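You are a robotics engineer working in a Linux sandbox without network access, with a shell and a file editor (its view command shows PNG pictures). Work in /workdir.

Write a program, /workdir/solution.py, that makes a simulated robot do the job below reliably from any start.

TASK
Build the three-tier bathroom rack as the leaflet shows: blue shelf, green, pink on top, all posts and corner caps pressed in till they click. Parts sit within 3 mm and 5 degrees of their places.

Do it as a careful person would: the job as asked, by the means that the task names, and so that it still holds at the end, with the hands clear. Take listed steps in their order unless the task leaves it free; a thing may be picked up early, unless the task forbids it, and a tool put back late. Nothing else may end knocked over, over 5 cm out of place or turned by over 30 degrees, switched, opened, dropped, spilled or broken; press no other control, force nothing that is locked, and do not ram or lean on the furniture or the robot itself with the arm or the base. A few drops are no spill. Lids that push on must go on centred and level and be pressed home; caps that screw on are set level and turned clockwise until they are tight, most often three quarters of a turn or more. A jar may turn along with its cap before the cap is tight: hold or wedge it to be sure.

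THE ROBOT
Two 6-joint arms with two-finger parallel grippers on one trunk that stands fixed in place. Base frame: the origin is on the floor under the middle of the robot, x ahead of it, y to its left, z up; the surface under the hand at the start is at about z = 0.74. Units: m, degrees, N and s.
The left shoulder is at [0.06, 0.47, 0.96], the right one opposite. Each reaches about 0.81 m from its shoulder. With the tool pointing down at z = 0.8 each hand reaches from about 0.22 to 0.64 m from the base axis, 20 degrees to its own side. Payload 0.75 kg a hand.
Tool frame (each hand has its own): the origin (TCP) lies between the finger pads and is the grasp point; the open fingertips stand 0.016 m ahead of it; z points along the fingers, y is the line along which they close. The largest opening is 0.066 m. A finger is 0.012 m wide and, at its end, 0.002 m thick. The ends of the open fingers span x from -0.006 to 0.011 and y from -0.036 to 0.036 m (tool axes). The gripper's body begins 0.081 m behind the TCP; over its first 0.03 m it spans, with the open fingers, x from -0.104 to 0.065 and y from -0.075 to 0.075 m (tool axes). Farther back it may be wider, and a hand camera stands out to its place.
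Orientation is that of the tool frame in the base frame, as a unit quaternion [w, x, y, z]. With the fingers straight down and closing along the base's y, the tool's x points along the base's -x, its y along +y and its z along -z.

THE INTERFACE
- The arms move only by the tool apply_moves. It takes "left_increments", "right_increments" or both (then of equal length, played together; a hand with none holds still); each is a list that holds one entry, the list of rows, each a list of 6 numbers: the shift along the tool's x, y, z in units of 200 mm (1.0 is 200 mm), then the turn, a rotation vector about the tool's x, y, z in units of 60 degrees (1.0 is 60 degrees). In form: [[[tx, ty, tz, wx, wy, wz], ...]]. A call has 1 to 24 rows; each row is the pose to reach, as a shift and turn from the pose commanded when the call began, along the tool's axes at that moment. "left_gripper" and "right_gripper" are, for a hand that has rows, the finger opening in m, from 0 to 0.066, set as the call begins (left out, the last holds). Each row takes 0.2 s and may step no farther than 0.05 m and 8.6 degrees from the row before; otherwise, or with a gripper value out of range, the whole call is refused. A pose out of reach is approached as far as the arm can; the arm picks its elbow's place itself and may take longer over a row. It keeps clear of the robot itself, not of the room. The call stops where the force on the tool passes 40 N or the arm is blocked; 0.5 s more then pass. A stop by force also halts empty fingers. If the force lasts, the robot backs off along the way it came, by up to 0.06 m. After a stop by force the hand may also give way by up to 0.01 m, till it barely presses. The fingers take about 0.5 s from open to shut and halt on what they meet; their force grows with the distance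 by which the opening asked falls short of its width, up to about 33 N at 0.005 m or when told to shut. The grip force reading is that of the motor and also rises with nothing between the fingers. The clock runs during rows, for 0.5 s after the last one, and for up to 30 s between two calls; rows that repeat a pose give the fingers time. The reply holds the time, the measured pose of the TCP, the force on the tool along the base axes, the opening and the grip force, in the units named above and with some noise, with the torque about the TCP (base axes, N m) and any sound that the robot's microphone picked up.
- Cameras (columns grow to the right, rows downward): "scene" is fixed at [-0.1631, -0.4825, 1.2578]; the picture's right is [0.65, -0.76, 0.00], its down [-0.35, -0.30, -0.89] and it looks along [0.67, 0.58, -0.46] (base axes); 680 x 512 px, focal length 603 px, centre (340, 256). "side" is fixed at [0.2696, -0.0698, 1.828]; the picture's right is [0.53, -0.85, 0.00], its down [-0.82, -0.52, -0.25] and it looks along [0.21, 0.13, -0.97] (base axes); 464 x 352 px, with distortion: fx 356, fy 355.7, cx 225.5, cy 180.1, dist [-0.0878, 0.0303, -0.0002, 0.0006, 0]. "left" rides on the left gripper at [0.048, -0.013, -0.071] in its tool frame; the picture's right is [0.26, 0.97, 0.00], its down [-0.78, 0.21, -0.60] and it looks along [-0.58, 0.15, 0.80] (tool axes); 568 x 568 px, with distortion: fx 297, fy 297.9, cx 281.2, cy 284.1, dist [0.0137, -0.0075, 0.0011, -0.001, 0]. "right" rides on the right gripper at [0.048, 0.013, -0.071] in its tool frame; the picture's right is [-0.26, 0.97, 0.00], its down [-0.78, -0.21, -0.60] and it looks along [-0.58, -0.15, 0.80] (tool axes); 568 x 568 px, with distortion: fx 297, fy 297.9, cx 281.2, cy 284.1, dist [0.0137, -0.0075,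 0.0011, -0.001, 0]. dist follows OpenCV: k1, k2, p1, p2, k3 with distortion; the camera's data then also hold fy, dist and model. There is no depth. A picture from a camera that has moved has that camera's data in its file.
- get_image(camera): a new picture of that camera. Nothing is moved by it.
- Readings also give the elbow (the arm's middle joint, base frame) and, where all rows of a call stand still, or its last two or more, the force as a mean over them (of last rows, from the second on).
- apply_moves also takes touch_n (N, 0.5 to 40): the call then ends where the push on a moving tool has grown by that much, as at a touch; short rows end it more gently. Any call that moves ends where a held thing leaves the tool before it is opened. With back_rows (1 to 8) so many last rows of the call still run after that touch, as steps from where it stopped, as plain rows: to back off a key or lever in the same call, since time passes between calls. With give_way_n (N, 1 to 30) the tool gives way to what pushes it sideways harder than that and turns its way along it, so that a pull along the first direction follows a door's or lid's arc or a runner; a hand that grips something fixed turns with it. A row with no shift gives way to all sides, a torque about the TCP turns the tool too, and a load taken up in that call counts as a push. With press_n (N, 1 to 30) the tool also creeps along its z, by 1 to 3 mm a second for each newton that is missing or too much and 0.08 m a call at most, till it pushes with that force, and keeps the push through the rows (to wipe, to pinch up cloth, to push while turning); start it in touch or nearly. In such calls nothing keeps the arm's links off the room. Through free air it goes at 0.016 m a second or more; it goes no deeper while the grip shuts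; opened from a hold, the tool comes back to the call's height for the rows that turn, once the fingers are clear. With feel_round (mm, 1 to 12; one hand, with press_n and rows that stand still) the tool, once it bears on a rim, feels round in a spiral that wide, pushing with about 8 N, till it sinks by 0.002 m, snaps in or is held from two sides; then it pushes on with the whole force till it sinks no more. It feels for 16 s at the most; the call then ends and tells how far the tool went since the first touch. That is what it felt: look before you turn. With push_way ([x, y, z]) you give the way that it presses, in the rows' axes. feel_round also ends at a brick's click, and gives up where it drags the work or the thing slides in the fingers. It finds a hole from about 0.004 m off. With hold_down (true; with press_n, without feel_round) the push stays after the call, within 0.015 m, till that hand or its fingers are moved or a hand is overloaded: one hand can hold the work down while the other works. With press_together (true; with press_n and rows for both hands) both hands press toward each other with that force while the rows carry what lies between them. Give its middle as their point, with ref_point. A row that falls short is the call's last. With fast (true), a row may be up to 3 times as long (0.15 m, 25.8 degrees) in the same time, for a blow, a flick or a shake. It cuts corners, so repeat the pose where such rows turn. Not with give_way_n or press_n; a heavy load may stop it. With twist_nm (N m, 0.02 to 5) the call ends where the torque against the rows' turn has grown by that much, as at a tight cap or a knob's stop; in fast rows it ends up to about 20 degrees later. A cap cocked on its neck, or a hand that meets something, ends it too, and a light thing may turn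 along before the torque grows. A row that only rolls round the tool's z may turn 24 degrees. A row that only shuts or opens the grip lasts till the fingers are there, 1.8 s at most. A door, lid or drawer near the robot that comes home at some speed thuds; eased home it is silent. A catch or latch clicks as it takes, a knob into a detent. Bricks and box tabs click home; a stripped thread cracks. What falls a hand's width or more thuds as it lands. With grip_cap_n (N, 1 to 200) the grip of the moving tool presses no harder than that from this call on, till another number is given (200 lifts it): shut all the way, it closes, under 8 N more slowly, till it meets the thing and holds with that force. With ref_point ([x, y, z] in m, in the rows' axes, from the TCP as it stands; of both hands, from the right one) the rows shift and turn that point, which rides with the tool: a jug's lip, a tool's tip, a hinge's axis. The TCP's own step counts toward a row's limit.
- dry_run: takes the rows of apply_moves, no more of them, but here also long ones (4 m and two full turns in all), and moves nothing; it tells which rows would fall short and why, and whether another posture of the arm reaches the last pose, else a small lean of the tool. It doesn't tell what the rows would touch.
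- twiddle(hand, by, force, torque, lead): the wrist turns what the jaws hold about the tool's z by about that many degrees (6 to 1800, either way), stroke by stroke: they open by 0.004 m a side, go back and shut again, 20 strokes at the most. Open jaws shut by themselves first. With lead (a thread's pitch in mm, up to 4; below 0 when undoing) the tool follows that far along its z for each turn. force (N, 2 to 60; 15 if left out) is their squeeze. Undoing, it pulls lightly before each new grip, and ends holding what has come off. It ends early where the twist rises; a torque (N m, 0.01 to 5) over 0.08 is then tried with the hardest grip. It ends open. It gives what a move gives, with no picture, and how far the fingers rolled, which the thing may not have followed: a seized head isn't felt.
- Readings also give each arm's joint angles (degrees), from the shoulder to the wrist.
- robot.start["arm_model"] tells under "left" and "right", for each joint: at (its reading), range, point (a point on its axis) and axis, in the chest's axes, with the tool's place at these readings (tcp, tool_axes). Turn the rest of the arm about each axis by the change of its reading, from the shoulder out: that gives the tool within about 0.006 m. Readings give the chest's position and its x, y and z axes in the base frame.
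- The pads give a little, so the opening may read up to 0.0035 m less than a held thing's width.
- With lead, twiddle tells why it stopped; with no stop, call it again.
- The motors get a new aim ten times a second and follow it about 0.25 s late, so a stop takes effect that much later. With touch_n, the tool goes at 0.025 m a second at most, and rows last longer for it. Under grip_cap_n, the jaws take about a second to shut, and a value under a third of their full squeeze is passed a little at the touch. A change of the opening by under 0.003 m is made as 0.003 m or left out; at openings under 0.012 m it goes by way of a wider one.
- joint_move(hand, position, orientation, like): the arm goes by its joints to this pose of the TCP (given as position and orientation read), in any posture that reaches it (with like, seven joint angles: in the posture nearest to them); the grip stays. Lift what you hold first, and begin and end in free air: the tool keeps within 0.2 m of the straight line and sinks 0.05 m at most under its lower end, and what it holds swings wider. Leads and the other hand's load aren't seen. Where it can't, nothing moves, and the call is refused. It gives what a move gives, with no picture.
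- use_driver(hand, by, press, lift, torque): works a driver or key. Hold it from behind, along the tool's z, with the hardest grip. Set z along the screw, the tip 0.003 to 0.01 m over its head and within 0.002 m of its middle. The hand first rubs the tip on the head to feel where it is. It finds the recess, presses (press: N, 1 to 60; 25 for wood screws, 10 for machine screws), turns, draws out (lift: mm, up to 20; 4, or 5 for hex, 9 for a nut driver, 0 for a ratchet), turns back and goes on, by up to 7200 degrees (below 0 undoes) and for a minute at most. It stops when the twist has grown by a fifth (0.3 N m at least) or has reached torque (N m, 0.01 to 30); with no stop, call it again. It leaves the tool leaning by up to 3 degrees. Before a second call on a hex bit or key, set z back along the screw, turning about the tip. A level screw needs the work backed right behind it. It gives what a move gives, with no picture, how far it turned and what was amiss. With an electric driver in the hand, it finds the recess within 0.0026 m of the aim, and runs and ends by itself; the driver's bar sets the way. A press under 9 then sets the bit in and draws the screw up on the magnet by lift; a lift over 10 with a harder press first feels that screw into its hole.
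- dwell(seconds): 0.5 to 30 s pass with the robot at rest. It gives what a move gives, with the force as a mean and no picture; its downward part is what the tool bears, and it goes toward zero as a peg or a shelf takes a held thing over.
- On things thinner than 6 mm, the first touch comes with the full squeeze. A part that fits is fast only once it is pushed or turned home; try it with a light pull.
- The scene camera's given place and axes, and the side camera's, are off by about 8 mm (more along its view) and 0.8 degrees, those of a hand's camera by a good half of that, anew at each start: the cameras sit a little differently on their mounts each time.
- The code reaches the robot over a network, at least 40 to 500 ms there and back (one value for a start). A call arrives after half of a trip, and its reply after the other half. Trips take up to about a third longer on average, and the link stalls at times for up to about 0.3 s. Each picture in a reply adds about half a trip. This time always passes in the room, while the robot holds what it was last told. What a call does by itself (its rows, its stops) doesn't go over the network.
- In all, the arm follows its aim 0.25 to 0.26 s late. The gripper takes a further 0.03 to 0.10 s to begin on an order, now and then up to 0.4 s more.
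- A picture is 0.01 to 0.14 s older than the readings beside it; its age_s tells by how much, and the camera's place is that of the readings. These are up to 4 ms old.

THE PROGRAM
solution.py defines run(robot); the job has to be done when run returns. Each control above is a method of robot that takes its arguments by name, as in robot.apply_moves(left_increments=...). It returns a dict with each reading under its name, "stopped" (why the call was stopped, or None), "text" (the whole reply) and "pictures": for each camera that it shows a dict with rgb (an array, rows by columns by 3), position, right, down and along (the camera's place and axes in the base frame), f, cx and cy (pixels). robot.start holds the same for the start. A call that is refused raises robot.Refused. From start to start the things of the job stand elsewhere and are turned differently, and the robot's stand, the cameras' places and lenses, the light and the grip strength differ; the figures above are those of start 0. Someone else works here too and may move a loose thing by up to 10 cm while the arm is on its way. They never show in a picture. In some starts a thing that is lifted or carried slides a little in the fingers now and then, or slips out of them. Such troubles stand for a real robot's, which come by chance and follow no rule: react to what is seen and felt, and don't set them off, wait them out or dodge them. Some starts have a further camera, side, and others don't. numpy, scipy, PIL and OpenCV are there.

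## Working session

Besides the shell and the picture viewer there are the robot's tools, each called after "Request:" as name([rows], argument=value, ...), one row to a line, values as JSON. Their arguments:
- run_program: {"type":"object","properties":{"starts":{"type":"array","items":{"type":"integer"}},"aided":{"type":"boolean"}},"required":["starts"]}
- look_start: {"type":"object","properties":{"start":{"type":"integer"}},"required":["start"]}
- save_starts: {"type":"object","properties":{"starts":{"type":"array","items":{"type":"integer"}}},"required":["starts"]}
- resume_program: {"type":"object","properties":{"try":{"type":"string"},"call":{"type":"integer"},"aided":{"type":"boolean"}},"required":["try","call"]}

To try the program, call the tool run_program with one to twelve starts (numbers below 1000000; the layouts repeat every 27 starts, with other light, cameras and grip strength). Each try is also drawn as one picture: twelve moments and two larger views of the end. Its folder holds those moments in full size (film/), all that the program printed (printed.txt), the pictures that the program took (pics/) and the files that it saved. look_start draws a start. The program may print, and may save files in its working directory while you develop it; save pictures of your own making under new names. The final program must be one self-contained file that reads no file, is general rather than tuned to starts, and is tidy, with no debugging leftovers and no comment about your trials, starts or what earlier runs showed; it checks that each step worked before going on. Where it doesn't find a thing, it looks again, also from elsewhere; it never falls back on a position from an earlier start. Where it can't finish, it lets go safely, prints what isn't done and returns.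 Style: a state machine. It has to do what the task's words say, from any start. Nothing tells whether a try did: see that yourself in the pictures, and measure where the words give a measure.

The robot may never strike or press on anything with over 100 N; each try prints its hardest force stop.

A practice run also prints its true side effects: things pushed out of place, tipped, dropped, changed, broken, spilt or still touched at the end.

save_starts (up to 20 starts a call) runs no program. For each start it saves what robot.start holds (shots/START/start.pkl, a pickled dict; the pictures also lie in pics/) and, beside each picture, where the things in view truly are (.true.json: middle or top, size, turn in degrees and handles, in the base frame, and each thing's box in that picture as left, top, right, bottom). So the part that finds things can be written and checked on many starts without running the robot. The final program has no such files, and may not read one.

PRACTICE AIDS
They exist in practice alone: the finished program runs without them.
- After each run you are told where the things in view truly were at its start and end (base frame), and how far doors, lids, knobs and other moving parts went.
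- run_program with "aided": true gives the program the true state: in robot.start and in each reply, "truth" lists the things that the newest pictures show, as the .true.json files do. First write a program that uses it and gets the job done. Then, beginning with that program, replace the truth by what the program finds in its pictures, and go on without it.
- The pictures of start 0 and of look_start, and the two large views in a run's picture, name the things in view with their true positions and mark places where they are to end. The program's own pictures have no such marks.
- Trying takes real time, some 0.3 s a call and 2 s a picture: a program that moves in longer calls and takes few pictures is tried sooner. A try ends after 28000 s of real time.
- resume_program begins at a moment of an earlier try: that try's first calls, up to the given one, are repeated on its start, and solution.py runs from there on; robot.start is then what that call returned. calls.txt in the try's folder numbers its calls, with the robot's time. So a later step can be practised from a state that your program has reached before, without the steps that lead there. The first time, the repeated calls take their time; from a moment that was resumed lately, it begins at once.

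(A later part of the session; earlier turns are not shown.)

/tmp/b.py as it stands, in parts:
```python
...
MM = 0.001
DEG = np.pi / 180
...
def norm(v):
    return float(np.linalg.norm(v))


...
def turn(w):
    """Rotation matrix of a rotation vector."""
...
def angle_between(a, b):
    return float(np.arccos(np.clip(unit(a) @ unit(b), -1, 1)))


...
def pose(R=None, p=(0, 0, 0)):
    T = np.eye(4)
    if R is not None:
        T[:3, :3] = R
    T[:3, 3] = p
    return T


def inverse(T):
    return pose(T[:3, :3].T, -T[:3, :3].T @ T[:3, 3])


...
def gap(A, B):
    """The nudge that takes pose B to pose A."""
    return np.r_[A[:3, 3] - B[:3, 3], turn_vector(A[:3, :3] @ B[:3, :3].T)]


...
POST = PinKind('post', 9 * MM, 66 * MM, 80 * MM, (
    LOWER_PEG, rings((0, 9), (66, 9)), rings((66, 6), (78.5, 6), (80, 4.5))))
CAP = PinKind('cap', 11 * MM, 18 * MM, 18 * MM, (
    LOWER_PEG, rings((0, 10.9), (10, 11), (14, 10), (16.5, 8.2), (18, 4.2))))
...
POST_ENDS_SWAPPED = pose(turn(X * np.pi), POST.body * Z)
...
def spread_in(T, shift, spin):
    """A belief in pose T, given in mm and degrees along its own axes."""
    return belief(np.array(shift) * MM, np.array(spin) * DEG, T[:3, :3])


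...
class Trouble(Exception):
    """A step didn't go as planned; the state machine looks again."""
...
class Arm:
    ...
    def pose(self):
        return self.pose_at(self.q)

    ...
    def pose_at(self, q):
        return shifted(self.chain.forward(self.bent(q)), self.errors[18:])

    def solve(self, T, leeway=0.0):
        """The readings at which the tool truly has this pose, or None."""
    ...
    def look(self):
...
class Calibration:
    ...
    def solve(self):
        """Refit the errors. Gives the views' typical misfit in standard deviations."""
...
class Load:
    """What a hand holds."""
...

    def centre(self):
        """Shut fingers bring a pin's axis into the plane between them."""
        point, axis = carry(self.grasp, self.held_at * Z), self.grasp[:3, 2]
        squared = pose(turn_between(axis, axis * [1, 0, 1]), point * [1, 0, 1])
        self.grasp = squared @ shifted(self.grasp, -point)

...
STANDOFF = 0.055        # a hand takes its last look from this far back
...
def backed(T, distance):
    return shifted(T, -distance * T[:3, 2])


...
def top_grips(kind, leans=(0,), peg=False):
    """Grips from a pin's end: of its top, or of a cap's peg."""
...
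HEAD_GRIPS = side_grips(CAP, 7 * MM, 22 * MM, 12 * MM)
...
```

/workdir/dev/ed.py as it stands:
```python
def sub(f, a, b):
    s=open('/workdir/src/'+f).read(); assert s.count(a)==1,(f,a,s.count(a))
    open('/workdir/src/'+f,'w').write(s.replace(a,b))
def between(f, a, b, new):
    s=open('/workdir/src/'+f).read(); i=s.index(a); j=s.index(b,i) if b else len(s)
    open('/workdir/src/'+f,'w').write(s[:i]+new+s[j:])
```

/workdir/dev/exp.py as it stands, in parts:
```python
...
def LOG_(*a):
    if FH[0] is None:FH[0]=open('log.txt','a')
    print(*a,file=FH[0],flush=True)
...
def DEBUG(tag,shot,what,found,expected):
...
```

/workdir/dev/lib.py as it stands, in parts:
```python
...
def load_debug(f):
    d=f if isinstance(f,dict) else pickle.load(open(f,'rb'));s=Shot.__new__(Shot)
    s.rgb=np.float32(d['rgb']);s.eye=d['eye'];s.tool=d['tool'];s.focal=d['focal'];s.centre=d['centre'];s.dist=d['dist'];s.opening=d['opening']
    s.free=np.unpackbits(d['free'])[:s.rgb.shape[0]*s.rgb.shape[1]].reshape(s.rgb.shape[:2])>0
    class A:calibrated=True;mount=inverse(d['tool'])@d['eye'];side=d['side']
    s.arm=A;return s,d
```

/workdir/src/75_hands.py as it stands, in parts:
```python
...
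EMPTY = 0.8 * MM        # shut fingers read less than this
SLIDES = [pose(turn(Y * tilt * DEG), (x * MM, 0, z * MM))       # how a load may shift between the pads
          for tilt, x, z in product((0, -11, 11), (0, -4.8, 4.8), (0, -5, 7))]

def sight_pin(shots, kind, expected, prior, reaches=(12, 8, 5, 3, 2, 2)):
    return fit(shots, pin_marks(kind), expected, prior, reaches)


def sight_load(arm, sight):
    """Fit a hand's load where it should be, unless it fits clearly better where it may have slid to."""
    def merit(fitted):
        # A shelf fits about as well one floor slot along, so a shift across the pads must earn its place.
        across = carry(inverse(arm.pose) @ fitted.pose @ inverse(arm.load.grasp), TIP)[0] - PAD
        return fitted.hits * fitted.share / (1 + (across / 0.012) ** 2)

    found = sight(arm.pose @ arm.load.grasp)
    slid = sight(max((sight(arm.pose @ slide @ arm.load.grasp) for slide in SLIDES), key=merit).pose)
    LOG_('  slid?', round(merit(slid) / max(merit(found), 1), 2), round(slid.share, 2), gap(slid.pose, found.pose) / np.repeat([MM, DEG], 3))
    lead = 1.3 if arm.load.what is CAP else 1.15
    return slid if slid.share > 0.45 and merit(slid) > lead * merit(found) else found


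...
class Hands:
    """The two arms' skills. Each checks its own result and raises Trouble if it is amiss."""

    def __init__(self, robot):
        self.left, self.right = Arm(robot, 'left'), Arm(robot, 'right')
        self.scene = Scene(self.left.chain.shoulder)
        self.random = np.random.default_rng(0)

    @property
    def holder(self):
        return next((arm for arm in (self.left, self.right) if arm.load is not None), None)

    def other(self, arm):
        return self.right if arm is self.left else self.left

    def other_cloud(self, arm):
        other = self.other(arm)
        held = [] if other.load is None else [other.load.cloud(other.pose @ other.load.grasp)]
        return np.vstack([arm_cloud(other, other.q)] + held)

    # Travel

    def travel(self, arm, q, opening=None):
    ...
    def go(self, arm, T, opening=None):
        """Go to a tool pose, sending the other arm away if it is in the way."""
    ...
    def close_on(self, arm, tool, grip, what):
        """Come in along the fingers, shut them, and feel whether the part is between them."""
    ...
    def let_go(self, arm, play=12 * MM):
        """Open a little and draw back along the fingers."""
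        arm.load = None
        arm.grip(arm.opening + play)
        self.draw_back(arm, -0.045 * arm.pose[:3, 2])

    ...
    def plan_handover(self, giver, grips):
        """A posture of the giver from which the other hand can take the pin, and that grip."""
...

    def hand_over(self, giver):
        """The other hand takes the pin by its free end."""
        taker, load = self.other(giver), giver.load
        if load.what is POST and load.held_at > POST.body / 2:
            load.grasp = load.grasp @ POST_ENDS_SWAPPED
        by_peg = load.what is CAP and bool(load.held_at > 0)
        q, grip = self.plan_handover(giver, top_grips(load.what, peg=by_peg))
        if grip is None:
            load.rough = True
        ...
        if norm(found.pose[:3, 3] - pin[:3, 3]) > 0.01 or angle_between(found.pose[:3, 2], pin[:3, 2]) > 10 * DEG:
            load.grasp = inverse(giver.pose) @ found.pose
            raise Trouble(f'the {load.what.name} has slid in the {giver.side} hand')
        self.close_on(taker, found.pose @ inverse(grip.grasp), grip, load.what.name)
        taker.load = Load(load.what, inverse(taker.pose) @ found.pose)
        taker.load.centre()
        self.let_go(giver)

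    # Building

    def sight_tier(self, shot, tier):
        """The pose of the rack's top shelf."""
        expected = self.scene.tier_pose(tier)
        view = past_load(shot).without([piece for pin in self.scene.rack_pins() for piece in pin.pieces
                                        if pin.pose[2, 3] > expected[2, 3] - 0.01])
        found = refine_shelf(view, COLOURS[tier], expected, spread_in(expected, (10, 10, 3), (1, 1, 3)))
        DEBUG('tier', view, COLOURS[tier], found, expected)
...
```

View /workdir/v/m.jpg

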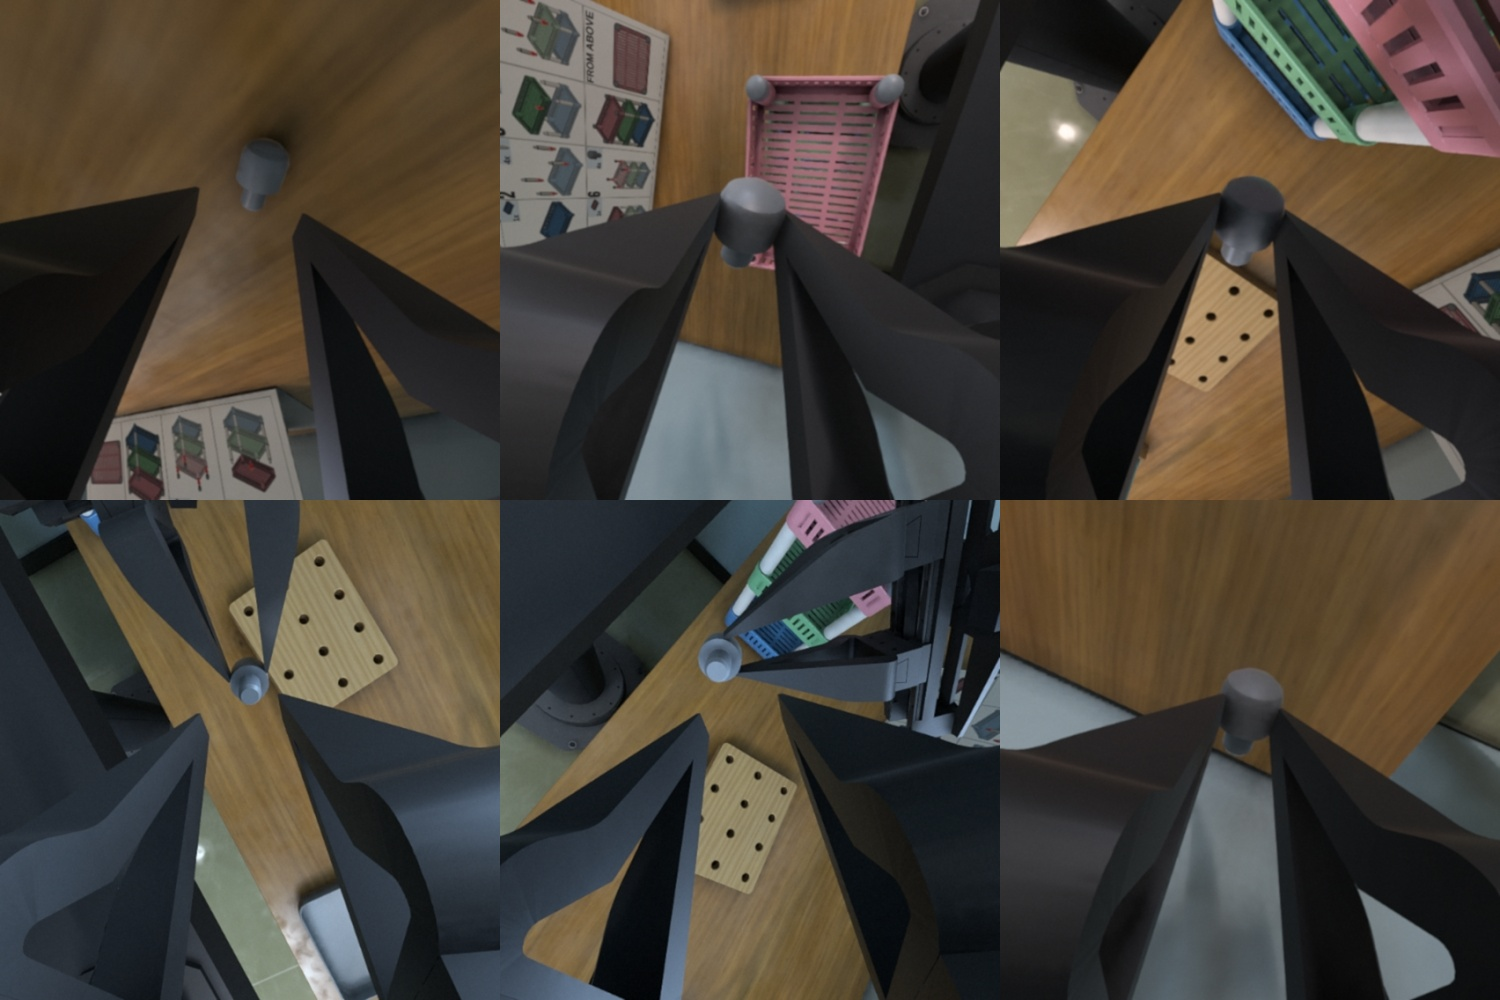

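```bash
cd /workdir/dev; python - <<'E'
from ed import *
between('75_hands.py','SLIDES = [','def sight_pin','''SHIFTS = [pose(None, (x * MM, 0, z * MM)) for x, z in product((0, -4.8, 4.8), (0, -5, 7))]
SLIDES = [shift @ pose(turn(Y * tilt * DEG)) for tilt in (0, -11, 11) for shift in SHIFTS]      # between the pads


''')
sub('75_hands.py',"def sight_load(arm, sight):","def sight_load(arm, sight, slides=SLIDES):")
sub('75_hands.py',"for slide in SLIDES), key=merit)","for slide in slides), key=merit)")
between('75_hands.py','    def hand_over(','    # Building','''    def meet(self, giver, q, grip):
        """Bring the hands together and look at the pin. Gives its pose, or None if it can't be taken from here."""
        taker, load = self.other(giver), giver.load
        self.go(giver, giver.pose_at(q))
        hover = backed(giver.pose @ load.grasp @ inverse(grip.grasp), STANDOFF)
        if taker.solve(hover) is None:
            return None
        self.go(taker, hover, grip.opening)
        if giver.grip(0) < EMPTY:
            raise Trouble(f'the {giver.side} hand has lost its {load.what.name}')
        pin, shot = giver.pose @ load.grasp, taker.look()
        # Seen from its peg, a cap's outline doesn't tell whether it has tilted.
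        found = sight_load(giver, lambda T: sight_pin([shot], load.what, T, spread_in(T, 3, (2, 2, 0.1))),
                           SHIFTS if load.peg_is_free else SLIDES)
        DEBUG('take', shot, load.what, found, pin)
        if found.share < 0.35:
            return None
        if norm(found.pose[:3, 3] - pin[:3, 3]) > 0.012 or angle_between(found.pose[:3, 2], pin[:3, 2]) > 10 * DEG:
            load.grasp = inverse(giver.pose) @ found.pose
            return None
        return found.pose

    def hand_over(self, giver):
        """The other hand takes the pin by its free end."""
        taker, load = self.other(giver), giver.load
        if load.what is POST and load.held_at > POST.body / 2:
            load.grasp = load.grasp @ POST_ENDS_SWAPPED
        for _ in range(3):
            q, grip = self.plan_handover(giver, top_grips(load.what, peg=load.peg_is_free))
            pin = None if grip is None else self.meet(giver, q, grip)
            LOG_('  handover', grip is not None, pin is not None)
            if pin is not None:
                self.close_on(taker, pin @ inverse(grip.grasp), grip, load.what.name)
                taker.load = Load(load.what, inverse(taker.pose) @ pin)
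                taker.load.centre()
                return self.let_go(giver)
        load.rough = True
        raise Trouble(f'the {load.what.name} cannot be passed from hand to hand')

''')
sub('60_space.py','''    def centre(self):
''','''    @property
    def peg_is_free(self):
        """Whether this is a cap that is held by its head."""
        return self.what is CAP and bool(self.held_at > 0)

    def centre(self):
''')
E
python build.py /tmp/b.py; cat > t_take3.py <<'E'
from exp import *
lib.LOG_=lambda *a:None
# a by-peg view with the belief put off by some millimetres
files=[f for f in sorted(glob.glob('../runs/0[34]*/d*_take.jpg'))];rng=np.random.default_rng(0);out=[]
for f in files:
    if '038_start228/d01[89]' in f:continue
    s,d=load_debug(f.replace('_take.jpg','.pkl'));E=d['expected']
    if d['what']!='cap' or angle_between(E[:3,2],s.eye[:3,3]-E[:3,3])<2:continue
    if '038_' in f and f[-12:-9] in('018','019','020'):continue
    sight=lambda T:sight_pin([s],CAP,T,spread_in(T,3,(2,2,0.1)));true=sight(E).pose;row=[]
    for off in(0,4,7,10,12):
        class A:pass
        g=HEAD_GRIPS[rng.integers(len(HEAD_GRIPS))].grasp;A.pose=true@inverse(g)@pose(None,-off*MM*Z);A.load=Load(CAP,g)
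        r=sight_load(A,sight,SHIFTS);row.append((round(r.share,2),round(norm(gap(r.pose,true)[:3])/MM,1),round(angle_between(r.pose[:3,2],true[:3,2])/DEG)))
    print(f[8:-9],[tuple(map(float,r)) for r in row])
E
python t_take3.py | tail -22
```

```text
unused local reach hull_marks
unused local reach measure
2596 lines
038_start228/d017 [(0.7200000286102295, 0.8, 2.0), (0.7200000286102295, 1.1, 2.0), (0.699999988079071, 0.9, 2.0), (0.7300000190734863, 0.5, 4.0), (0.7200000286102295, 0.9, 5.0)]
038_start228/d023 [(0.9599999785423279, 0.0, 0.0), (0.9599999785423279, 0.1, 0.0), (0.9599999785423279, 0.1, 0.0), (0.9599999785423279, 0.0, 0.0), (0.9599999785423279, 0.0, 0.0)]
038_start228/d034 [(0.8399999737739563, 0.1, 1.0), (0.8399999737739563, 0.2, 1.0), (0.8299999833106995, 0.3, 1.0), (0.8399999737739563, 0.1, 1.0), (0.8399999737739563, 0.1, 1.0)]
039_start229/d020 [(0.75, 0.1, 0.0), (0.7699999809265137, 0.7, 0.0), (0.7699999809265137, 0.4, 0.0), (0.75, 0.0, 0.0), (0.7599999904632568, 0.3, 0.0)]
039_start229/d025 [(0.7400000095367432, 3.5, 0.0), (0.6899999976158142, 3.0, 1.0), (0.699999988079071, 4.9, 1.0), (0.7599999904632568, 3.7, 2.0), (0.699999988079071, 5.2, 1.0)]
040_start262/d077 [(0.8100000023841858, 0.2, 0.0), (0.8100000023841858, 0.1, 0.0), (0.7900000214576721, 0.0, 0.0), (0.8100000023841858, 0.3, 0.0), (0.8100000023841858, 0.2, 0.0)]
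041_start254/d065 [(0.7900000214576721, 0.1, 0.0), (0.800000011920929, 0.5, 0.0), (0.7900000214576721, 0.1, 0.0), (0.7900000214576721, 0.3, 0.0), (0.7900000214576721, 0.2, 0.0)]
041_start254/d070 [(0.7599999904632568, 0.3, 1.0), (0.75, 0.7, 1.0), (0.75, 0.2, 1.0), (0.75, 1.3, 1.0), (0.75, 0.9, 1.0)]
041_start255/d061 [(0.6100000143051147, 1.3, 1.0), (0.6100000143051147, 0.7, 0.0), (0.5899999737739563, 0.2, 0.0), (0.6399999856948853, 2.5, 1.0), (0.6399999856948853, 1.6, 1.0)]
041_start255/d067 [(0.800000011920929, 0.2, 0.0), (0.800000011920929, 0.1, 0.0), (0.7799999713897705, 0.6, 0.0), (0.7900000214576721, 0.4, 1.0), (0.7900000214576721, 0.4, 1.0)]
041_start256/d066 [(0.6299999952316284, 1.5, 3.0), (0.6700000166893005, 1.6, 5.0), (0.6700000166893005, 1.4, 6.0), (0.6800000071525574, 1.5, 5.0), (0.6800000071525574, 2.1, 6.0)]
041_start256/d071 [(0.7799999713897705, 0.5, 2.0), (0.7599999904632568, 1.0, 2.0), (0.7699999809265137, 1.3, 2.0), (0.7699999809265137, 0.9, 3.0), (0.7799999713897705, 1.1, 3.0)]
042_start255/d068 [(0.6399999856948853, 0.3, 2.0), (0.7200000286102295, 0.1, 0.0), (0.7300000190734863, 0.9, 0.0), (0.75, 1.6, 0.0), (0.6000000238418579, 0.7, 2.0)]
042_start255/d074 [(0.7900000214576721, 0.2, 0.0), (0.800000011920929, 0.3, 0.0), (0.7900000214576721, 0.2, 0.0), (0.8399999737739563, 0.7, 1.0), (0.8500000238418579, 0.7, 1.0)]
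042_start255/d079 [(0.8999999761581421, 0.0, 0.0), (0.8999999761581421, 0.1, 0.0), (0.8999999761581421, 0.5, 0.0), (0.8999999761581421, 0.2, 0.0), (0.8799999952316284, 0.0, 0.0)]
```

```bash
cd /workdir/dev; python build.py /workdir/solution.py; wc -l /workdir/solution.py; cp /workdir/solution.py cand_044.py; diff cand_043.py cand_044.py | head -200
```

```text
unused local reach hull_marks
unused local reach measure
2596 lines
2595 /workdir/solution.py
1058a1059,1063
>     @property
>     def peg_is_free(self):
>         """Whether this is a cap that is held by its head."""
>         return self.what is CAP and bool(self.held_at > 0)
> 
1498,1499c1503,1504
< SLIDES = [pose(turn(Y * tilt * DEG), (x * MM, 0, z * MM))       # how a load may shift between the pads
<           for tilt, x, z in product((0, -11, 11), (0, -4.8, 4.8), (0, -5, 7))]
---
> SHIFTS = [pose(None, (x * MM, 0, z * MM)) for x, z in product((0, -4.8, 4.8), (0, -5, 7))]
> SLIDES = [shift @ pose(turn(Y * tilt * DEG)) for tilt in (0, -11, 11) for shift in SHIFTS]      # between the pads
1506c1511
< def sight_load(arm, sight):
---
> def sight_load(arm, sight, slides=SLIDES):
1514c1519
<     slid = sight(max((sight(arm.pose @ slide @ arm.load.grasp) for slide in SLIDES), key=merit).pose)
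---
>     slid = sight(max((sight(arm.pose @ slide @ arm.load.grasp) for slide in slides), key=merit).pose)
1722,1723c1727,1728
<     def hand_over(self, giver):
<         """The other hand takes the pin by its free end."""
---
>     def meet(self, giver, q, grip):
>         """Bring the hands together and look at the pin. Gives its pose, or None if it can't be taken from here."""
1725,1731d1729
<         if load.what is POST and load.held_at > POST.body / 2:
<             load.grasp = load.grasp @ POST_ENDS_SWAPPED
<         by_peg = load.what is CAP and bool(load.held_at > 0)
<         q, grip = self.plan_handover(giver, top_grips(load.what, peg=by_peg))
<         if grip is None:
<             load.rough = True
<             raise Trouble('no way to pass the part from hand to hand')
1733,1735c1731,1736
<         pin = giver.pose @ load.grasp
<         self.go(taker, backed(pin @ inverse(grip.grasp), STANDOFF), grip.opening)
<         giver.grip(0)
---
>         hover = backed(giver.pose @ load.grasp @ inverse(grip.grasp), STANDOFF)
>         if taker.solve(hover) is None:
>             return None
>         self.go(taker, hover, grip.opening)
>         if giver.grip(0) < EMPTY:
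>             raise Trouble(f'the {giver.side} hand has lost its {load.what.name}')
1737,1740d1737
< 
<         def sight(T):
<             return sight_pin([shot], load.what, T, spread_in(T, 3, (2, 2, 0.1)))
< 
1742c1739,1740
<         found = sight(pin) if by_peg else sight_load(giver, sight)
---
>         found = sight_load(giver, lambda T: sight_pin([shot], load.what, T, spread_in(T, 3, (2, 2, 0.1))),
>                            SHIFTS if load.peg_is_free else SLIDES)
1744,1745c1742,1743
<             raise Trouble(f'the {taker.side} hand does not see the {load.what.name} that it is to take')
<         if norm(found.pose[:3, 3] - pin[:3, 3]) > 0.01 or angle_between(found.pose[:3, 2], pin[:3, 2]) > 10 * DEG:
---
>             return None
>         if norm(found.pose[:3, 3] - pin[:3, 3]) > 0.012 or angle_between(found.pose[:3, 2], pin[:3, 2]) > 10 * DEG:
1747,1751c1745,1762
<             raise Trouble(f'the {load.what.name} has slid in the {giver.side} hand')
<         self.close_on(taker, found.pose @ inverse(grip.grasp), grip, load.what.name)
<         taker.load = Load(load.what, inverse(taker.pose) @ found.pose)
<         taker.load.centre()
<         self.let_go(giver)
---
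>             return None
>         return found.pose
> 
>     def hand_over(self, giver):
>         """The other hand takes the pin by its free end."""
>         taker, load = self.other(giver), giver.load
>         if load.what is POST and load.held_at > POST.body / 2:
>             load.grasp = load.grasp @ POST_ENDS_SWAPPED
>         for _ in range(3):
>             q, grip = self.plan_handover(giver, top_grips(load.what, peg=load.peg_is_free))
>             pin = None if grip is None else self.meet(giver, q, grip)
>             if pin is not None:
>                 self.close_on(taker, pin @ inverse(grip.grasp), grip, load.what.name)
>                 taker.load = Load(load.what, inverse(taker.pose) @ pin)
>                 taker.load.centre()
>                 return self.let_go(giver)
>         load.rough = True
>         raise Trouble(f'the {load.what.name} cannot be passed from hand to hand')
```

Request:
run_program(starts=[318], aided=true)

```text
start 318: the program ran to its end; ended at 1533 s after 702 calls; force stops 0; side effects: none; picture: runs/044_start318/film.png
truly, at the start (base frame, m): blue shelf middle [0.42, 0.157, 0.761], turned 131.0 degrees; green shelf middle [0.362, 0.528, 0.757], turned 92.0 degrees; pink shelf middle [0.531, 0.445, 0.757], turned 88.0 degrees; rack post middle [0.543, -0.02, 0.795], turned 99.0 degrees; rack post middle [0.551, -0.072, 0.795], turned 99.0 degrees; rack post middle [0.559, -0.123, 0.795], turned 99.0 degrees; rack post middle [0.567, -0.175, 0.795], turned 99.0 degrees; rack post middle [0.486, -0.029, 0.795], turned 99.0 degrees; rack post middle [0.494, -0.081, 0.795], turned 99.0 degrees; rack post middle [0.502, -0.132, 0.795], turned 99.0 degrees; rack post middle [0.51, -0.183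, 0.795], turned 99.0 degrees; corner cap middle [0.352, -0.111, 0.751], turned -150.0 degrees; corner cap middle [0.347, -0.008, 0.751], turned -64.0 degrees; corner cap middle [0.577, 0.046, 0.751], turned 172.0 degrees; corner cap middle [0.64, -0.053, 0.751], turned 158.0 degrees; post stand middle [0.498, -0.106, 0.751], turned -81.0 degrees
truly, at the end (base frame, m): blue shelf middle [0.35, 0.249, 0.761], turned 90.0 degrees; green shelf middle [0.35, 0.249, 0.865], turned 90.0 degrees; pink shelf middle [0.349, 0.248, 0.965], turned 90.0 degrees; rack post middle [0.409, 0.343, 0.915], turned 115.0 degrees; rack post middle [0.409, 0.155, 0.915], turned 7.0 degrees; rack post middle [0.291, 0.154, 0.915], turned 157.0 degrees; rack post middle [0.291, 0.342, 0.915], turned 37.0 degrees; rack post middle [0.291, 0.155, 0.815], turned 79.0 degrees; rack post middle [0.409, 0.343, 0.815], turned 66.0 degrees; rack post middle [0.291, 0.343, 0.815], turned -40.0 degrees; rack post middle [0.409, 0.155, 0.815], turned -24.0 degrees; corner cap middle [0.291, 0.154, 0.984], turned 113.0 degrees; corner cap middle [0.409, 0.155, 0.984], turned 165.0 degrees; corner cap middle [0.408, 0.343, 0.984], turned 12.0 degrees; corner cap middle [0.29, 0.342, 0.984], turned -162.0 degrees; short divider middle [0.485, -0.545, 0.783], turned -90.0 degrees
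The rack is built.
```

Request:
run_program(starts=[400,407,414,421,428])

```text
start 400: the program ran to its end; ended at 1411 s after 619 calls; force stops 0; side effects: none; picture: runs/045_start400/film.png
truly, at the start (base frame, m): blue shelf middle [0.57, 0.209, 0.761], turned 1.0 degrees; green shelf middle [0.364, 0.43, 0.757], turned -86.0 degrees; pink shelf middle [0.657, 0.411, 0.757], turned -178.0 degrees; rack post middle [0.58, 0.01, 0.795], turned 80.0 degrees; rack post middle [0.571, -0.041, 0.795], turned 80.0 degrees; rack post middle [0.561, -0.092, 0.795], turned 80.0 degrees; rack post middle [0.552, -0.143, 0.795], turned 80.0 degrees; rack post middle [0.523, 0.021, 0.795], turned 80.0 degrees; rack post middle [0.514, -0.03, 0.795], turned 80.0 degrees; rack post middle [0.504, -0.082, 0.795], turned 80.0 degrees; rack post middle [0.495, -0.133, 0.795], turned 80.0 degrees; corner cap middle [0.47, -0.367, 0.751], turned 64.0 degrees; corner cap middle [0.338, -0.008, 0.751], turned -165.0 degrees; corner cap middle [0.59, -0.231, 0.751], turned 131.0 degrees; corner cap middle [0.386, -0.324, 0.751], turned 135.0 degrees; short divider middle [0.485, -0.645, 0.783], turned -90.0 degrees
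truly, at the end (base frame, m): blue shelf middle [0.379, 0.213, 0.761], turned -1.0 degrees; green shelf middle [0.379, 0.213, 0.865], turned 179.0 degrees; pink shelf middle [0.378, 0.213, 0.965], turned 179.0 degrees; rack post middle [0.471, 0.152, 0.915], turned 39.0 degrees; rack post middle [0.286, 0.275, 0.915], turned 85.0 degrees; rack post middle [0.472, 0.152, 0.815], turned -6.0 degrees; rack post middle [0.287, 0.275, 0.815], turned 28.0 degrees; rack post middle [0.283, 0.157, 0.915], turned -96.0 degrees; rack post middle [0.474, 0.27, 0.915], turned 70.0 degrees; rack post middle [0.284, 0.157, 0.815], turned -67.0 degrees; rack post middle [0.475, 0.27, 0.815], turned -112.0 degrees; corner cap middle [0.286, 0.275, 0.984], turned -90.0 degrees; corner cap middle [0.474, 0.27, 0.984], turned -108.0 degrees; corner cap middle [0.471, 0.152, 0.984], turned -166.0 degrees; corner cap middle [0.283, 0.157, 0.984], turned 82.0 degrees; short divider middle [0.485, -0.645, 0.783], turned -90.0 degrees
The rack is built.

start 407: the program ran to its end; ended at 1267 s after 624 calls; force stops 0; side effects: none; picture: runs/045_start407/film.png
truly, at the start (base frame, m): blue shelf middle [0.473, 0.133, 0.761], turned 34.0 degrees; green shelf middle [0.371, 0.416, 0.757], turned -87.0 degrees; pink shelf middle [0.609, 0.41, 0.757], turned -155.0 degrees; rack post middle [0.531, -0.086, 0.795], turned 101.0 degrees; rack post middle [0.54, -0.137, 0.795], turned 101.0 degrees; rack post middle [0.55, -0.188, 0.795], turned 101.0 degrees; rack post middle [0.56, -0.239, 0.795], turned 101.0 degrees; rack post middle [0.474, -0.097, 0.795], turned 101.0 degrees; rack post middle [0.483, -0.148, 0.795], turned 101.0 degrees; rack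 post middle [0.493, -0.199, 0.795], turned 101.0 degrees; rack post middle [0.503, -0.25, 0.795], turned 101.0 degrees; corner cap middle [0.345, -0.175, 0.751], turned -114.0 degrees; corner cap middle [0.337, -0.326, 0.751], turned -87.0 degrees; corner cap middle [0.629, -0.228, 0.751], turned 75.0 degrees; corner cap middle [0.306, -0.124, 0.751], turned 2.0 degrees; post stand middle [0.488, -0.173, 0.751], turned -79.0 degrees
truly, at the end (base frame, m): blue shelf middle [0.332, 0.167, 0.761], turned 90.0 degrees; green shelf middle [0.332, 0.168, 0.865], turned -90.0 degrees; pink shelf middle [0.331, 0.168, 0.965], turned 90.0 degrees; rack post middle [0.39, 0.262, 0.915], turned 5.0 degrees; rack post middle [0.391, 0.074, 0.915], turned -176.0 degrees; rack post middle [0.272, 0.261, 0.915], turned 170.0 degrees; rack post middle [0.272, 0.261, 0.815], turned 8.0 degrees; rack post middle [0.391, 0.074, 0.815], turned -34.0 degrees; rack post middle [0.273, 0.073, 0.915], turned 35.0 degrees; rack post middle [0.39, 0.262, 0.815], turned 15.0 degrees; rack post middle [0.273, 0.073, 0.815], turned 169.0 degrees; corner cap middle [0.273, 0.074, 0.984], turned 105.0 degrees; corner cap middle [0.391, 0.074, 0.984], turned 165.0 degrees; corner cap middle [0.39, 0.262, 0.984], turned -90.0 degrees; corner cap middle [0.272, 0.262, 0.984], turned -93.0 degrees; short divider middle [0.485, -0.645, 0.783], turned -90.0 degrees
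The rack is built.

start 414: the program ran to its end; ended at 1276 s after 648 calls; force stops 0; side effects: none; picture: runs/045_start414/film.png
truly, at the start (base frame, m): blue shelf middle [0.468, 0.154, 0.761], turned -176.0 degrees; green shelf middle [0.395, 0.453, 0.757], turned -86.0 degrees; pink shelf middle [0.634, 0.467, 0.757], turned -53.0 degrees; rack post middle [0.514, -0.002, 0.795], turned 92.0 degrees; rack post middle [0.516, -0.054, 0.795], turned 92.0 degrees; rack post middle [0.518, -0.106, 0.795], turned 92.0 degrees; rack post middle [0.519, -0.158, 0.795], turned 92.0 degrees; rack post middle [0.456, -0.004, 0.795], turned 92.0 degrees; rack post middle [0.458, -0.056, 0.795], turned 92.0 degrees; rack post middle [0.46, -0.108, 0.795], turned 92.0 degrees; rack post middle [0.461, -0.16, 0.795], turned 92.0 degrees; corner cap middle [0.585, -0.038, 0.751], turned 164.0 degrees; corner cap middle [0.307, -0.19, 0.751], turned 7.0 degrees; corner cap middle [0.623, -0.212, 0.751], turned -116.0 degrees; corner cap middle [0.298, -0.041, 0.751], turned 108.0 degrees; post stand middle [0.459, -0.082, 0.751], turned -88.0 degrees
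truly, at the end (base frame, m): blue shelf middle [0.377, 0.226, 0.761], turned -179.0 degrees; green shelf middle [0.377, 0.226, 0.865], turned -179.0 degrees; pink shelf middle [0.376, 0.226, 0.965], turned 1.0 degrees; rack post middle [0.471, 0.168, 0.915], turned -17.0 degrees; rack post middle [0.283, 0.165, 0.915], turned -121.0 degrees; rack post middle [0.472, 0.168, 0.815], turned -49.0 degrees; rack post middle [0.282, 0.284, 0.815], turned -90.0 degrees; rack post middle [0.282, 0.283, 0.915], turned 46.0 degrees; rack post middle [0.47, 0.286, 0.915], turned -89.0 degrees; rack post middle [0.284, 0.166, 0.815], turned 178.0 degrees; rack post middle [0.47, 0.286, 0.815], turned -16.0 degrees; corner cap middle [0.283, 0.165, 0.984], turned 62.0 degrees; corner cap middle [0.469, 0.286, 0.984], turned -43.0 degrees; corner cap middle [0.471, 0.168, 0.984], turned 107.0 degrees; corner cap middle [0.282, 0.283, 0.984], turned -74.0 degrees; short divider middle [0.485, -0.595, 0.783], turned -90.0 degrees
The rack is built.

start 421: the program ran to its end; ended at 1432 s after 694 calls; force stops 0; side effects: none; picture: runs/045_start421/film.png
truly, at the start (base frame, m): blue shelf middle [0.404, 0.021, 0.761], turned -179.0 degrees; green shelf middle [0.398, 0.236, 0.757], turned -81.0 degrees; pink shelf middle [0.718, 0.409, 0.757], turned -174.0 degrees; rack post middle [0.526, -0.112, 0.795], turned 90.0 degrees; rack post middle [0.526, -0.164, 0.795], turned 90.0 degrees; rack post middle [0.526, -0.216, 0.795], turned 90.0 degrees; rack post middle [0.526, -0.268, 0.795], turned 90.0 degrees; rack post middle [0.468, -0.112, 0.795], turned 90.0 degrees; rack post middle [0.468, -0.164, 0.795], turned 90.0 degrees; rack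 post middle [0.468, -0.216, 0.795], turned 90.0 degrees; rack post middle [0.468, -0.268, 0.795], turned 90.0 degrees; corner cap middle [0.374, -0.103, 0.751], turned -101.0 degrees; corner cap middle [0.57, -0.267, 0.751], turned -101.0 degrees; corner cap middle [0.627, -0.185, 0.751], turned -1.0 degrees; corner cap middle [0.521, -0.33, 0.751], turned 57.0 degrees; post stand middle [0.468, -0.19, 0.751], turned -90.0 degrees
truly, at the end (base frame, m): blue shelf middle [0.429, 0.498, 0.761], turned 178.0 degrees; green shelf middle [0.429, 0.499, 0.865], turned -2.0 degrees; pink shelf middle [0.429, 0.499, 0.965], turned 178.0 degrees; rack post middle [0.521, 0.436, 0.915], turned -104.0 degrees; rack post middle [0.333, 0.443, 0.815], turned -123.0 degrees; rack post middle [0.338, 0.561, 0.915], turned -16.0 degrees; rack post middle [0.521, 0.436, 0.815], turned -18.0 degrees; rack post middle [0.525, 0.554, 0.815], turned -45.0 degrees; rack post middle [0.337, 0.561, 0.815], turned 43.0 degrees; rack post middle [0.333, 0.443, 0.915], turned 138.0 degrees; rack post middle [0.525, 0.554, 0.915], turned -2.0 degrees; corner cap middle [0.525, 0.554, 0.984], turned -132.0 degrees; corner cap middle [0.52, 0.436, 0.984], turned 178.0 degrees; corner cap middle [0.337, 0.561, 0.984], turned -81.0 degrees; corner cap middle [0.333, 0.444, 0.984], turned -33.0 degrees; short divider middle [0.485, -0.645, 0.783], turned -90.0 degrees
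The rack is built.

start 428: the program ran to its end; ended at 3861 s after 1590 calls; force stops 0; side effects: none; picture: runs/045_start428/film.png
truly, at the start (base frame, m): blue shelf middle [0.56, 0.136, 0.761], turned 78.0 degrees; green shelf middle [0.365, 0.441, 0.757], turned -108.0 degrees; pink shelf middle [0.563, 0.418, 0.757], turned -92.0 degrees; rack post middle [0.452, -0.099, 0.795], turned 77.0 degrees; rack post middle [0.44, -0.149, 0.795], turned 77.0 degrees; rack post middle [0.429, -0.2, 0.795], turned 77.0 degrees; rack post middle [0.417, -0.251, 0.795], turned 77.0 degrees; rack post middle [0.396, -0.086, 0.795], turned 77.0 degrees; rack post middle [0.384, -0.136, 0.795], turned 77.0 degrees; rack post middle [0.372, -0.187, 0.795], turned 77.0 degrees; rack post middle [0.36, -0.238, 0.795], turned 77.0 degrees; corner cap middle [0.475, -0.349, 0.751], turned -152.0 degrees; corner cap middle [0.637, -0.091, 0.751], turned -108.0 degrees; corner cap middle [0.413, -0.318, 0.751], turned -67.0 degrees; corner cap middle [0.285, 0.026, 0.751], turned -38.0 degrees; post stand middle [0.378, -0.162, 0.751], turned -103.0 degrees
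truly, at the end (base frame, m): blue shelf middle [0.378, 0.228, 0.761], turned -1.0 degrees; green shelf middle [0.378, 0.227, 0.865], turned 179.0 degrees; pink shelf middle [0.378, 0.227, 0.965], turned 179.0 degrees; rack post middle [0.285, 0.288, 0.915], turned 89.0 degrees; rack post middle [0.473, 0.285, 0.915], turned -108.0 degrees; rack post middle [0.283, 0.17, 0.815], turned 56.0 degrees; rack post middle [0.473, 0.285, 0.815], turned 4.0 degrees; rack post middle [0.283, 0.17, 0.915], turned -164.0 degrees; rack post middle [0.471, 0.167, 0.915], turned -76.0 degrees; rack post middle [0.471, 0.167, 0.815], turned -79.0 degrees; rack post middle [0.285, 0.288, 0.815], turned 45.0 degrees; corner cap middle [0.285, 0.288, 0.984], turned -76.0 degrees; corner cap middle [0.283, 0.17, 0.984], turned 130.0 degrees; corner cap middle [-0.026, 0.163, 0.057], turned 61.0 degrees; corner cap middle [0.473, 0.285, 0.984], turned -91.0 degrees; short divider middle [0.485, -0.645, 0.783], turned -90.0 degrees
seat_pin: the cap is not seen in the left hand
fetch_pin: no cap is within reach
fetch_pin: no cap is within reach
fetch_pin: no cap is within reach
fetch_pin: no cap is within reach
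fetch_pin: no cap is within reach
fetch_pin: no cap is within reach
fetch_pin: no cap is within reach
fetch_pin: no cap is within reach
Not finished: 3 of 3 shelves are in place, and 11 of 12 posts and caps are pressed in.
```

View /workdir/runs/045_start428/film.png

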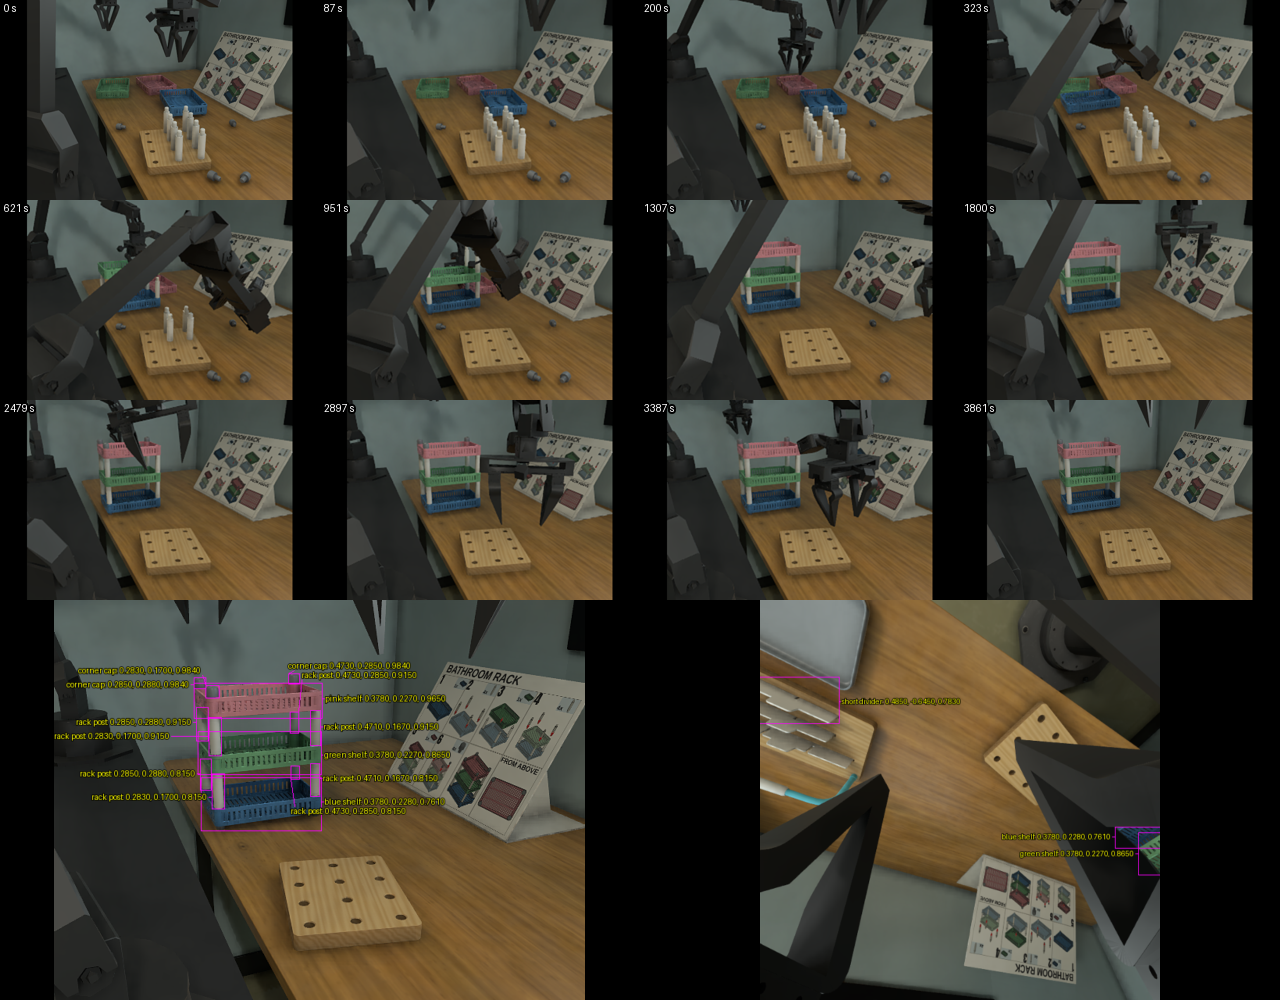

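```bash
cd /workdir/runs/045_start428; ls; ls pics | wc -l; cat printed.txt; wc -l calls.txt; sed -n 1,5p calls.txt | cut -c1-300; grep -n -i -E "thud|left the|leaves|slip|fell|stopped" calls.txt | cut -c1-220 | head -30
```

```text
calls.txt
film
film.png
pics
printed.txt
solution.py
1078
seat_pin: the cap is not seen in the left hand
fetch_pin: no cap is within reach
fetch_pin: no cap is within reach
fetch_pin: no cap is within reach
fetch_pin: no cap is within reach
fetch_pin: no cap is within reach
fetch_pin: no cap is within reach
fetch_pin: no cap is within reach
fetch_pin: no cap is within reach
Not finished: 3 of 3 shelves are in place, and 11 of 12 posts and caps are pressed in.
1590 calls.txt
1 2.8 s apply_moves
2 5.0 s apply_moves
3 5.2 s get_image
4 7.0 s apply_moves
5 11.6 s apply_moves
```

```bash
cd /workdir/runs/045_start428; ls pics | grep png | sed -n '150,300p' | tr '\n' ' '; echo; cat pics/$(ls pics | grep json | sed -n 200p); echo; awk '$2>1130 && $2<1480' calls.txt | awk '{printf "%s:%d:%s ", $1,$2,substr($4,1,3)}'; ls film
```

```text
1251_left.png 1254_left.png 1256_left.png 1258_left.png 125_right.png 1260_left.png 1263_left.png 1267_left.png 1269_left.png 1271_right.png 1273_right.png 1275_right.png 1277_right.png 1279_right.png 127_right.png 1281_right.png 1283_right.png 1285_right.png 1288_left.png 1291_left.png 1295_left.png 1297_left.png 1301_left.png 1303_left.png 1305_left.png 1307_left.png 130_left.png 1311_left.png 1313_left.png 1317_left.png 1320_right.png 1322_right.png 1324_right.png 1326_right.png 1328_right.png 1330_right.png 1332_right.png 1334_left.png 1336_left.png 1338_left.png 1340_left.png 1342_left.png 1344_left.png 1346_left.png 1348_left.png 1353_left.png 1355_left.png 1359_left.png 1361_right.png 1364_right.png 1366_right.png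 1368_right.png 1370_right.png 1372_right.png 1374_right.png 1376_left.png 1379_left.png 1382_left.png 1384_left.png 1386_left.png 1388_left.png 138_left.png 1390_left.png 1392_left.png 1394_left.png 1397_left.png 1399_left.png 1402_right.png 1406_left.png 1408_right.png 1413_right.png 1415_right.png 1417_right.png 1419_right.png 141_left.png 1421_left.png 1423_left.png 1425_left.png 1428_left.png 1431_left.png 1433_left.png 1436_left.png 1438_left.png 1441_left.png 1443_left.png 1445_left.png 1448_right.png 1452_right.png 1454_right.png 1457_right.png 1459_right.png 1461_right.png 1463_right.png 1466_left.png 1469_left.png 146_right.png 1471_left.png 1475_left.png 1478_left.png 1480_left.png 1482_left.png 1485_left.png 1488_left.png 1491_left.png 1493_left.png 1495_right.png 1497_right.png 1499_right.png 1501_right.png 1503_right.png 1505_right.png 1507_right.png 1510_left.png 1512_left.png 1514_left.png 1516_left.png 1518_left.png 1520_left.png 1523_left.png 1525_left.png 1527_left.png 1529_right.png 1531_right.png 1533_right.png 1535_right.png 1537_right.png 1539_right.png 153_right.png 1541_right.png 1543_right.png 1545_right.png 1547_left.png 1550_left.png 1552_left.png 1554_left.png 1556_left.png 1558_left.png 1561_left.png 1563_left.png 1565_left.png 1567_left.png 1569_left.png 1572_right.png 1576_right.png 1578_right.png 1580_right.png 1582_right.png 1584_right.png 1586_right.png 1588_left.png 1590_left.png 
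{"position": [0.372, -0.1558, 1.0705], "right": [0.1003, 0.9949, -0.0038], "down": [0.7943, -0.0778, 0.6025], "along": [0.5992, -0.0635, -0.7981], "f": 297.0, "cx": 281.2, "cy": 284.1, "fy": 297.9, "dist": [0.0137, -0.0075, 0.0011, -0.001, 0], "model": "radial", "age_s": 0.062}
531:1130:app 532:1130:get 533:1135:app 534:1140:app 535:1141:get 536:1145:app 537:1145:get 538:1151:app 539:1151:get 540:1155:app 541:1158:app 542:1159:get 543:1164:app 544:1164:get 545:1168:app 546:1172:app 547:1176:app 548:1176:get 549:1180:app 550:1184:app 551:1184:get 552:1188:app 553:1189:get 554:1193:app 555:1193:get 556:1198:app 557:1198:get 558:1201:app 559:1202:get 560:1204:app 561:1204:get 562:1214:app 563:1214:get 564:1216:app 565:1217:get 566:1221:app 567:1222:get 568:1228:app 569:1228:get 570:1231:app 571:1231:get 572:1235:app 573:1235:get 574:1241:app 575:1245:app 576:1246:get 577:1250:app 578:1254:app 579:1258:app 580:1258:get 581:1262:app 582:1263:get 583:1268:app 584:1269:get 585:1273:app 586:1273:get 587:1279:app 588:1282:app 589:1282:get 590:1287:app 591:1287:get 592:1291:app 593:1291:get 594:1295:app 595:1295:get 596:1300:app 597:1301:get 598:1306:app 599:1306:get 600:1310:app 601:1310:get 602:1325:app 603:1325:get 604:1330:app 605:1330:get 606:1334:app 607:1334:get 608:1338:app 609:1341:app 610:1342:get 611:1346:app 612:1346:get 613:1350:app 614:1350:get 615:1355:app 616:1359:app 617:1359:get 618:1363:app 619:1367:app 620:1367:get 621:1372:app 622:1377:app 623:1377:get 624:1381:app 625:1384:app 626:1385:get 627:1389:app 628:1392:app 629:1392:get 630:1398:app 631:1403:app 632:1403:get 633:1408:app 634:1412:app 635:1412:get 636:1417:app 637:1421:app 638:1421:get 639:1424:app 640:1424:get 641:1428:app 642:1428:get 643:1432:app 644:1432:get 645:1435:app 646:1436:get 647:1454:app 648:1454:get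 649:1457:app 650:1458:app 651:1459:app 652:1460:app 653:1461:app 654:1463:app 655:1465:app 656:1470:app 657:1475:app 658:1479:app 00_0s.png
01_87s.png
02_200s.png
03_323s.png
04_621s.png
05_951s.png
06_1307s.png
07_1800s.png
08_2479s.png
09_2897s.png
10_3387s.png
11_3861s.png
```

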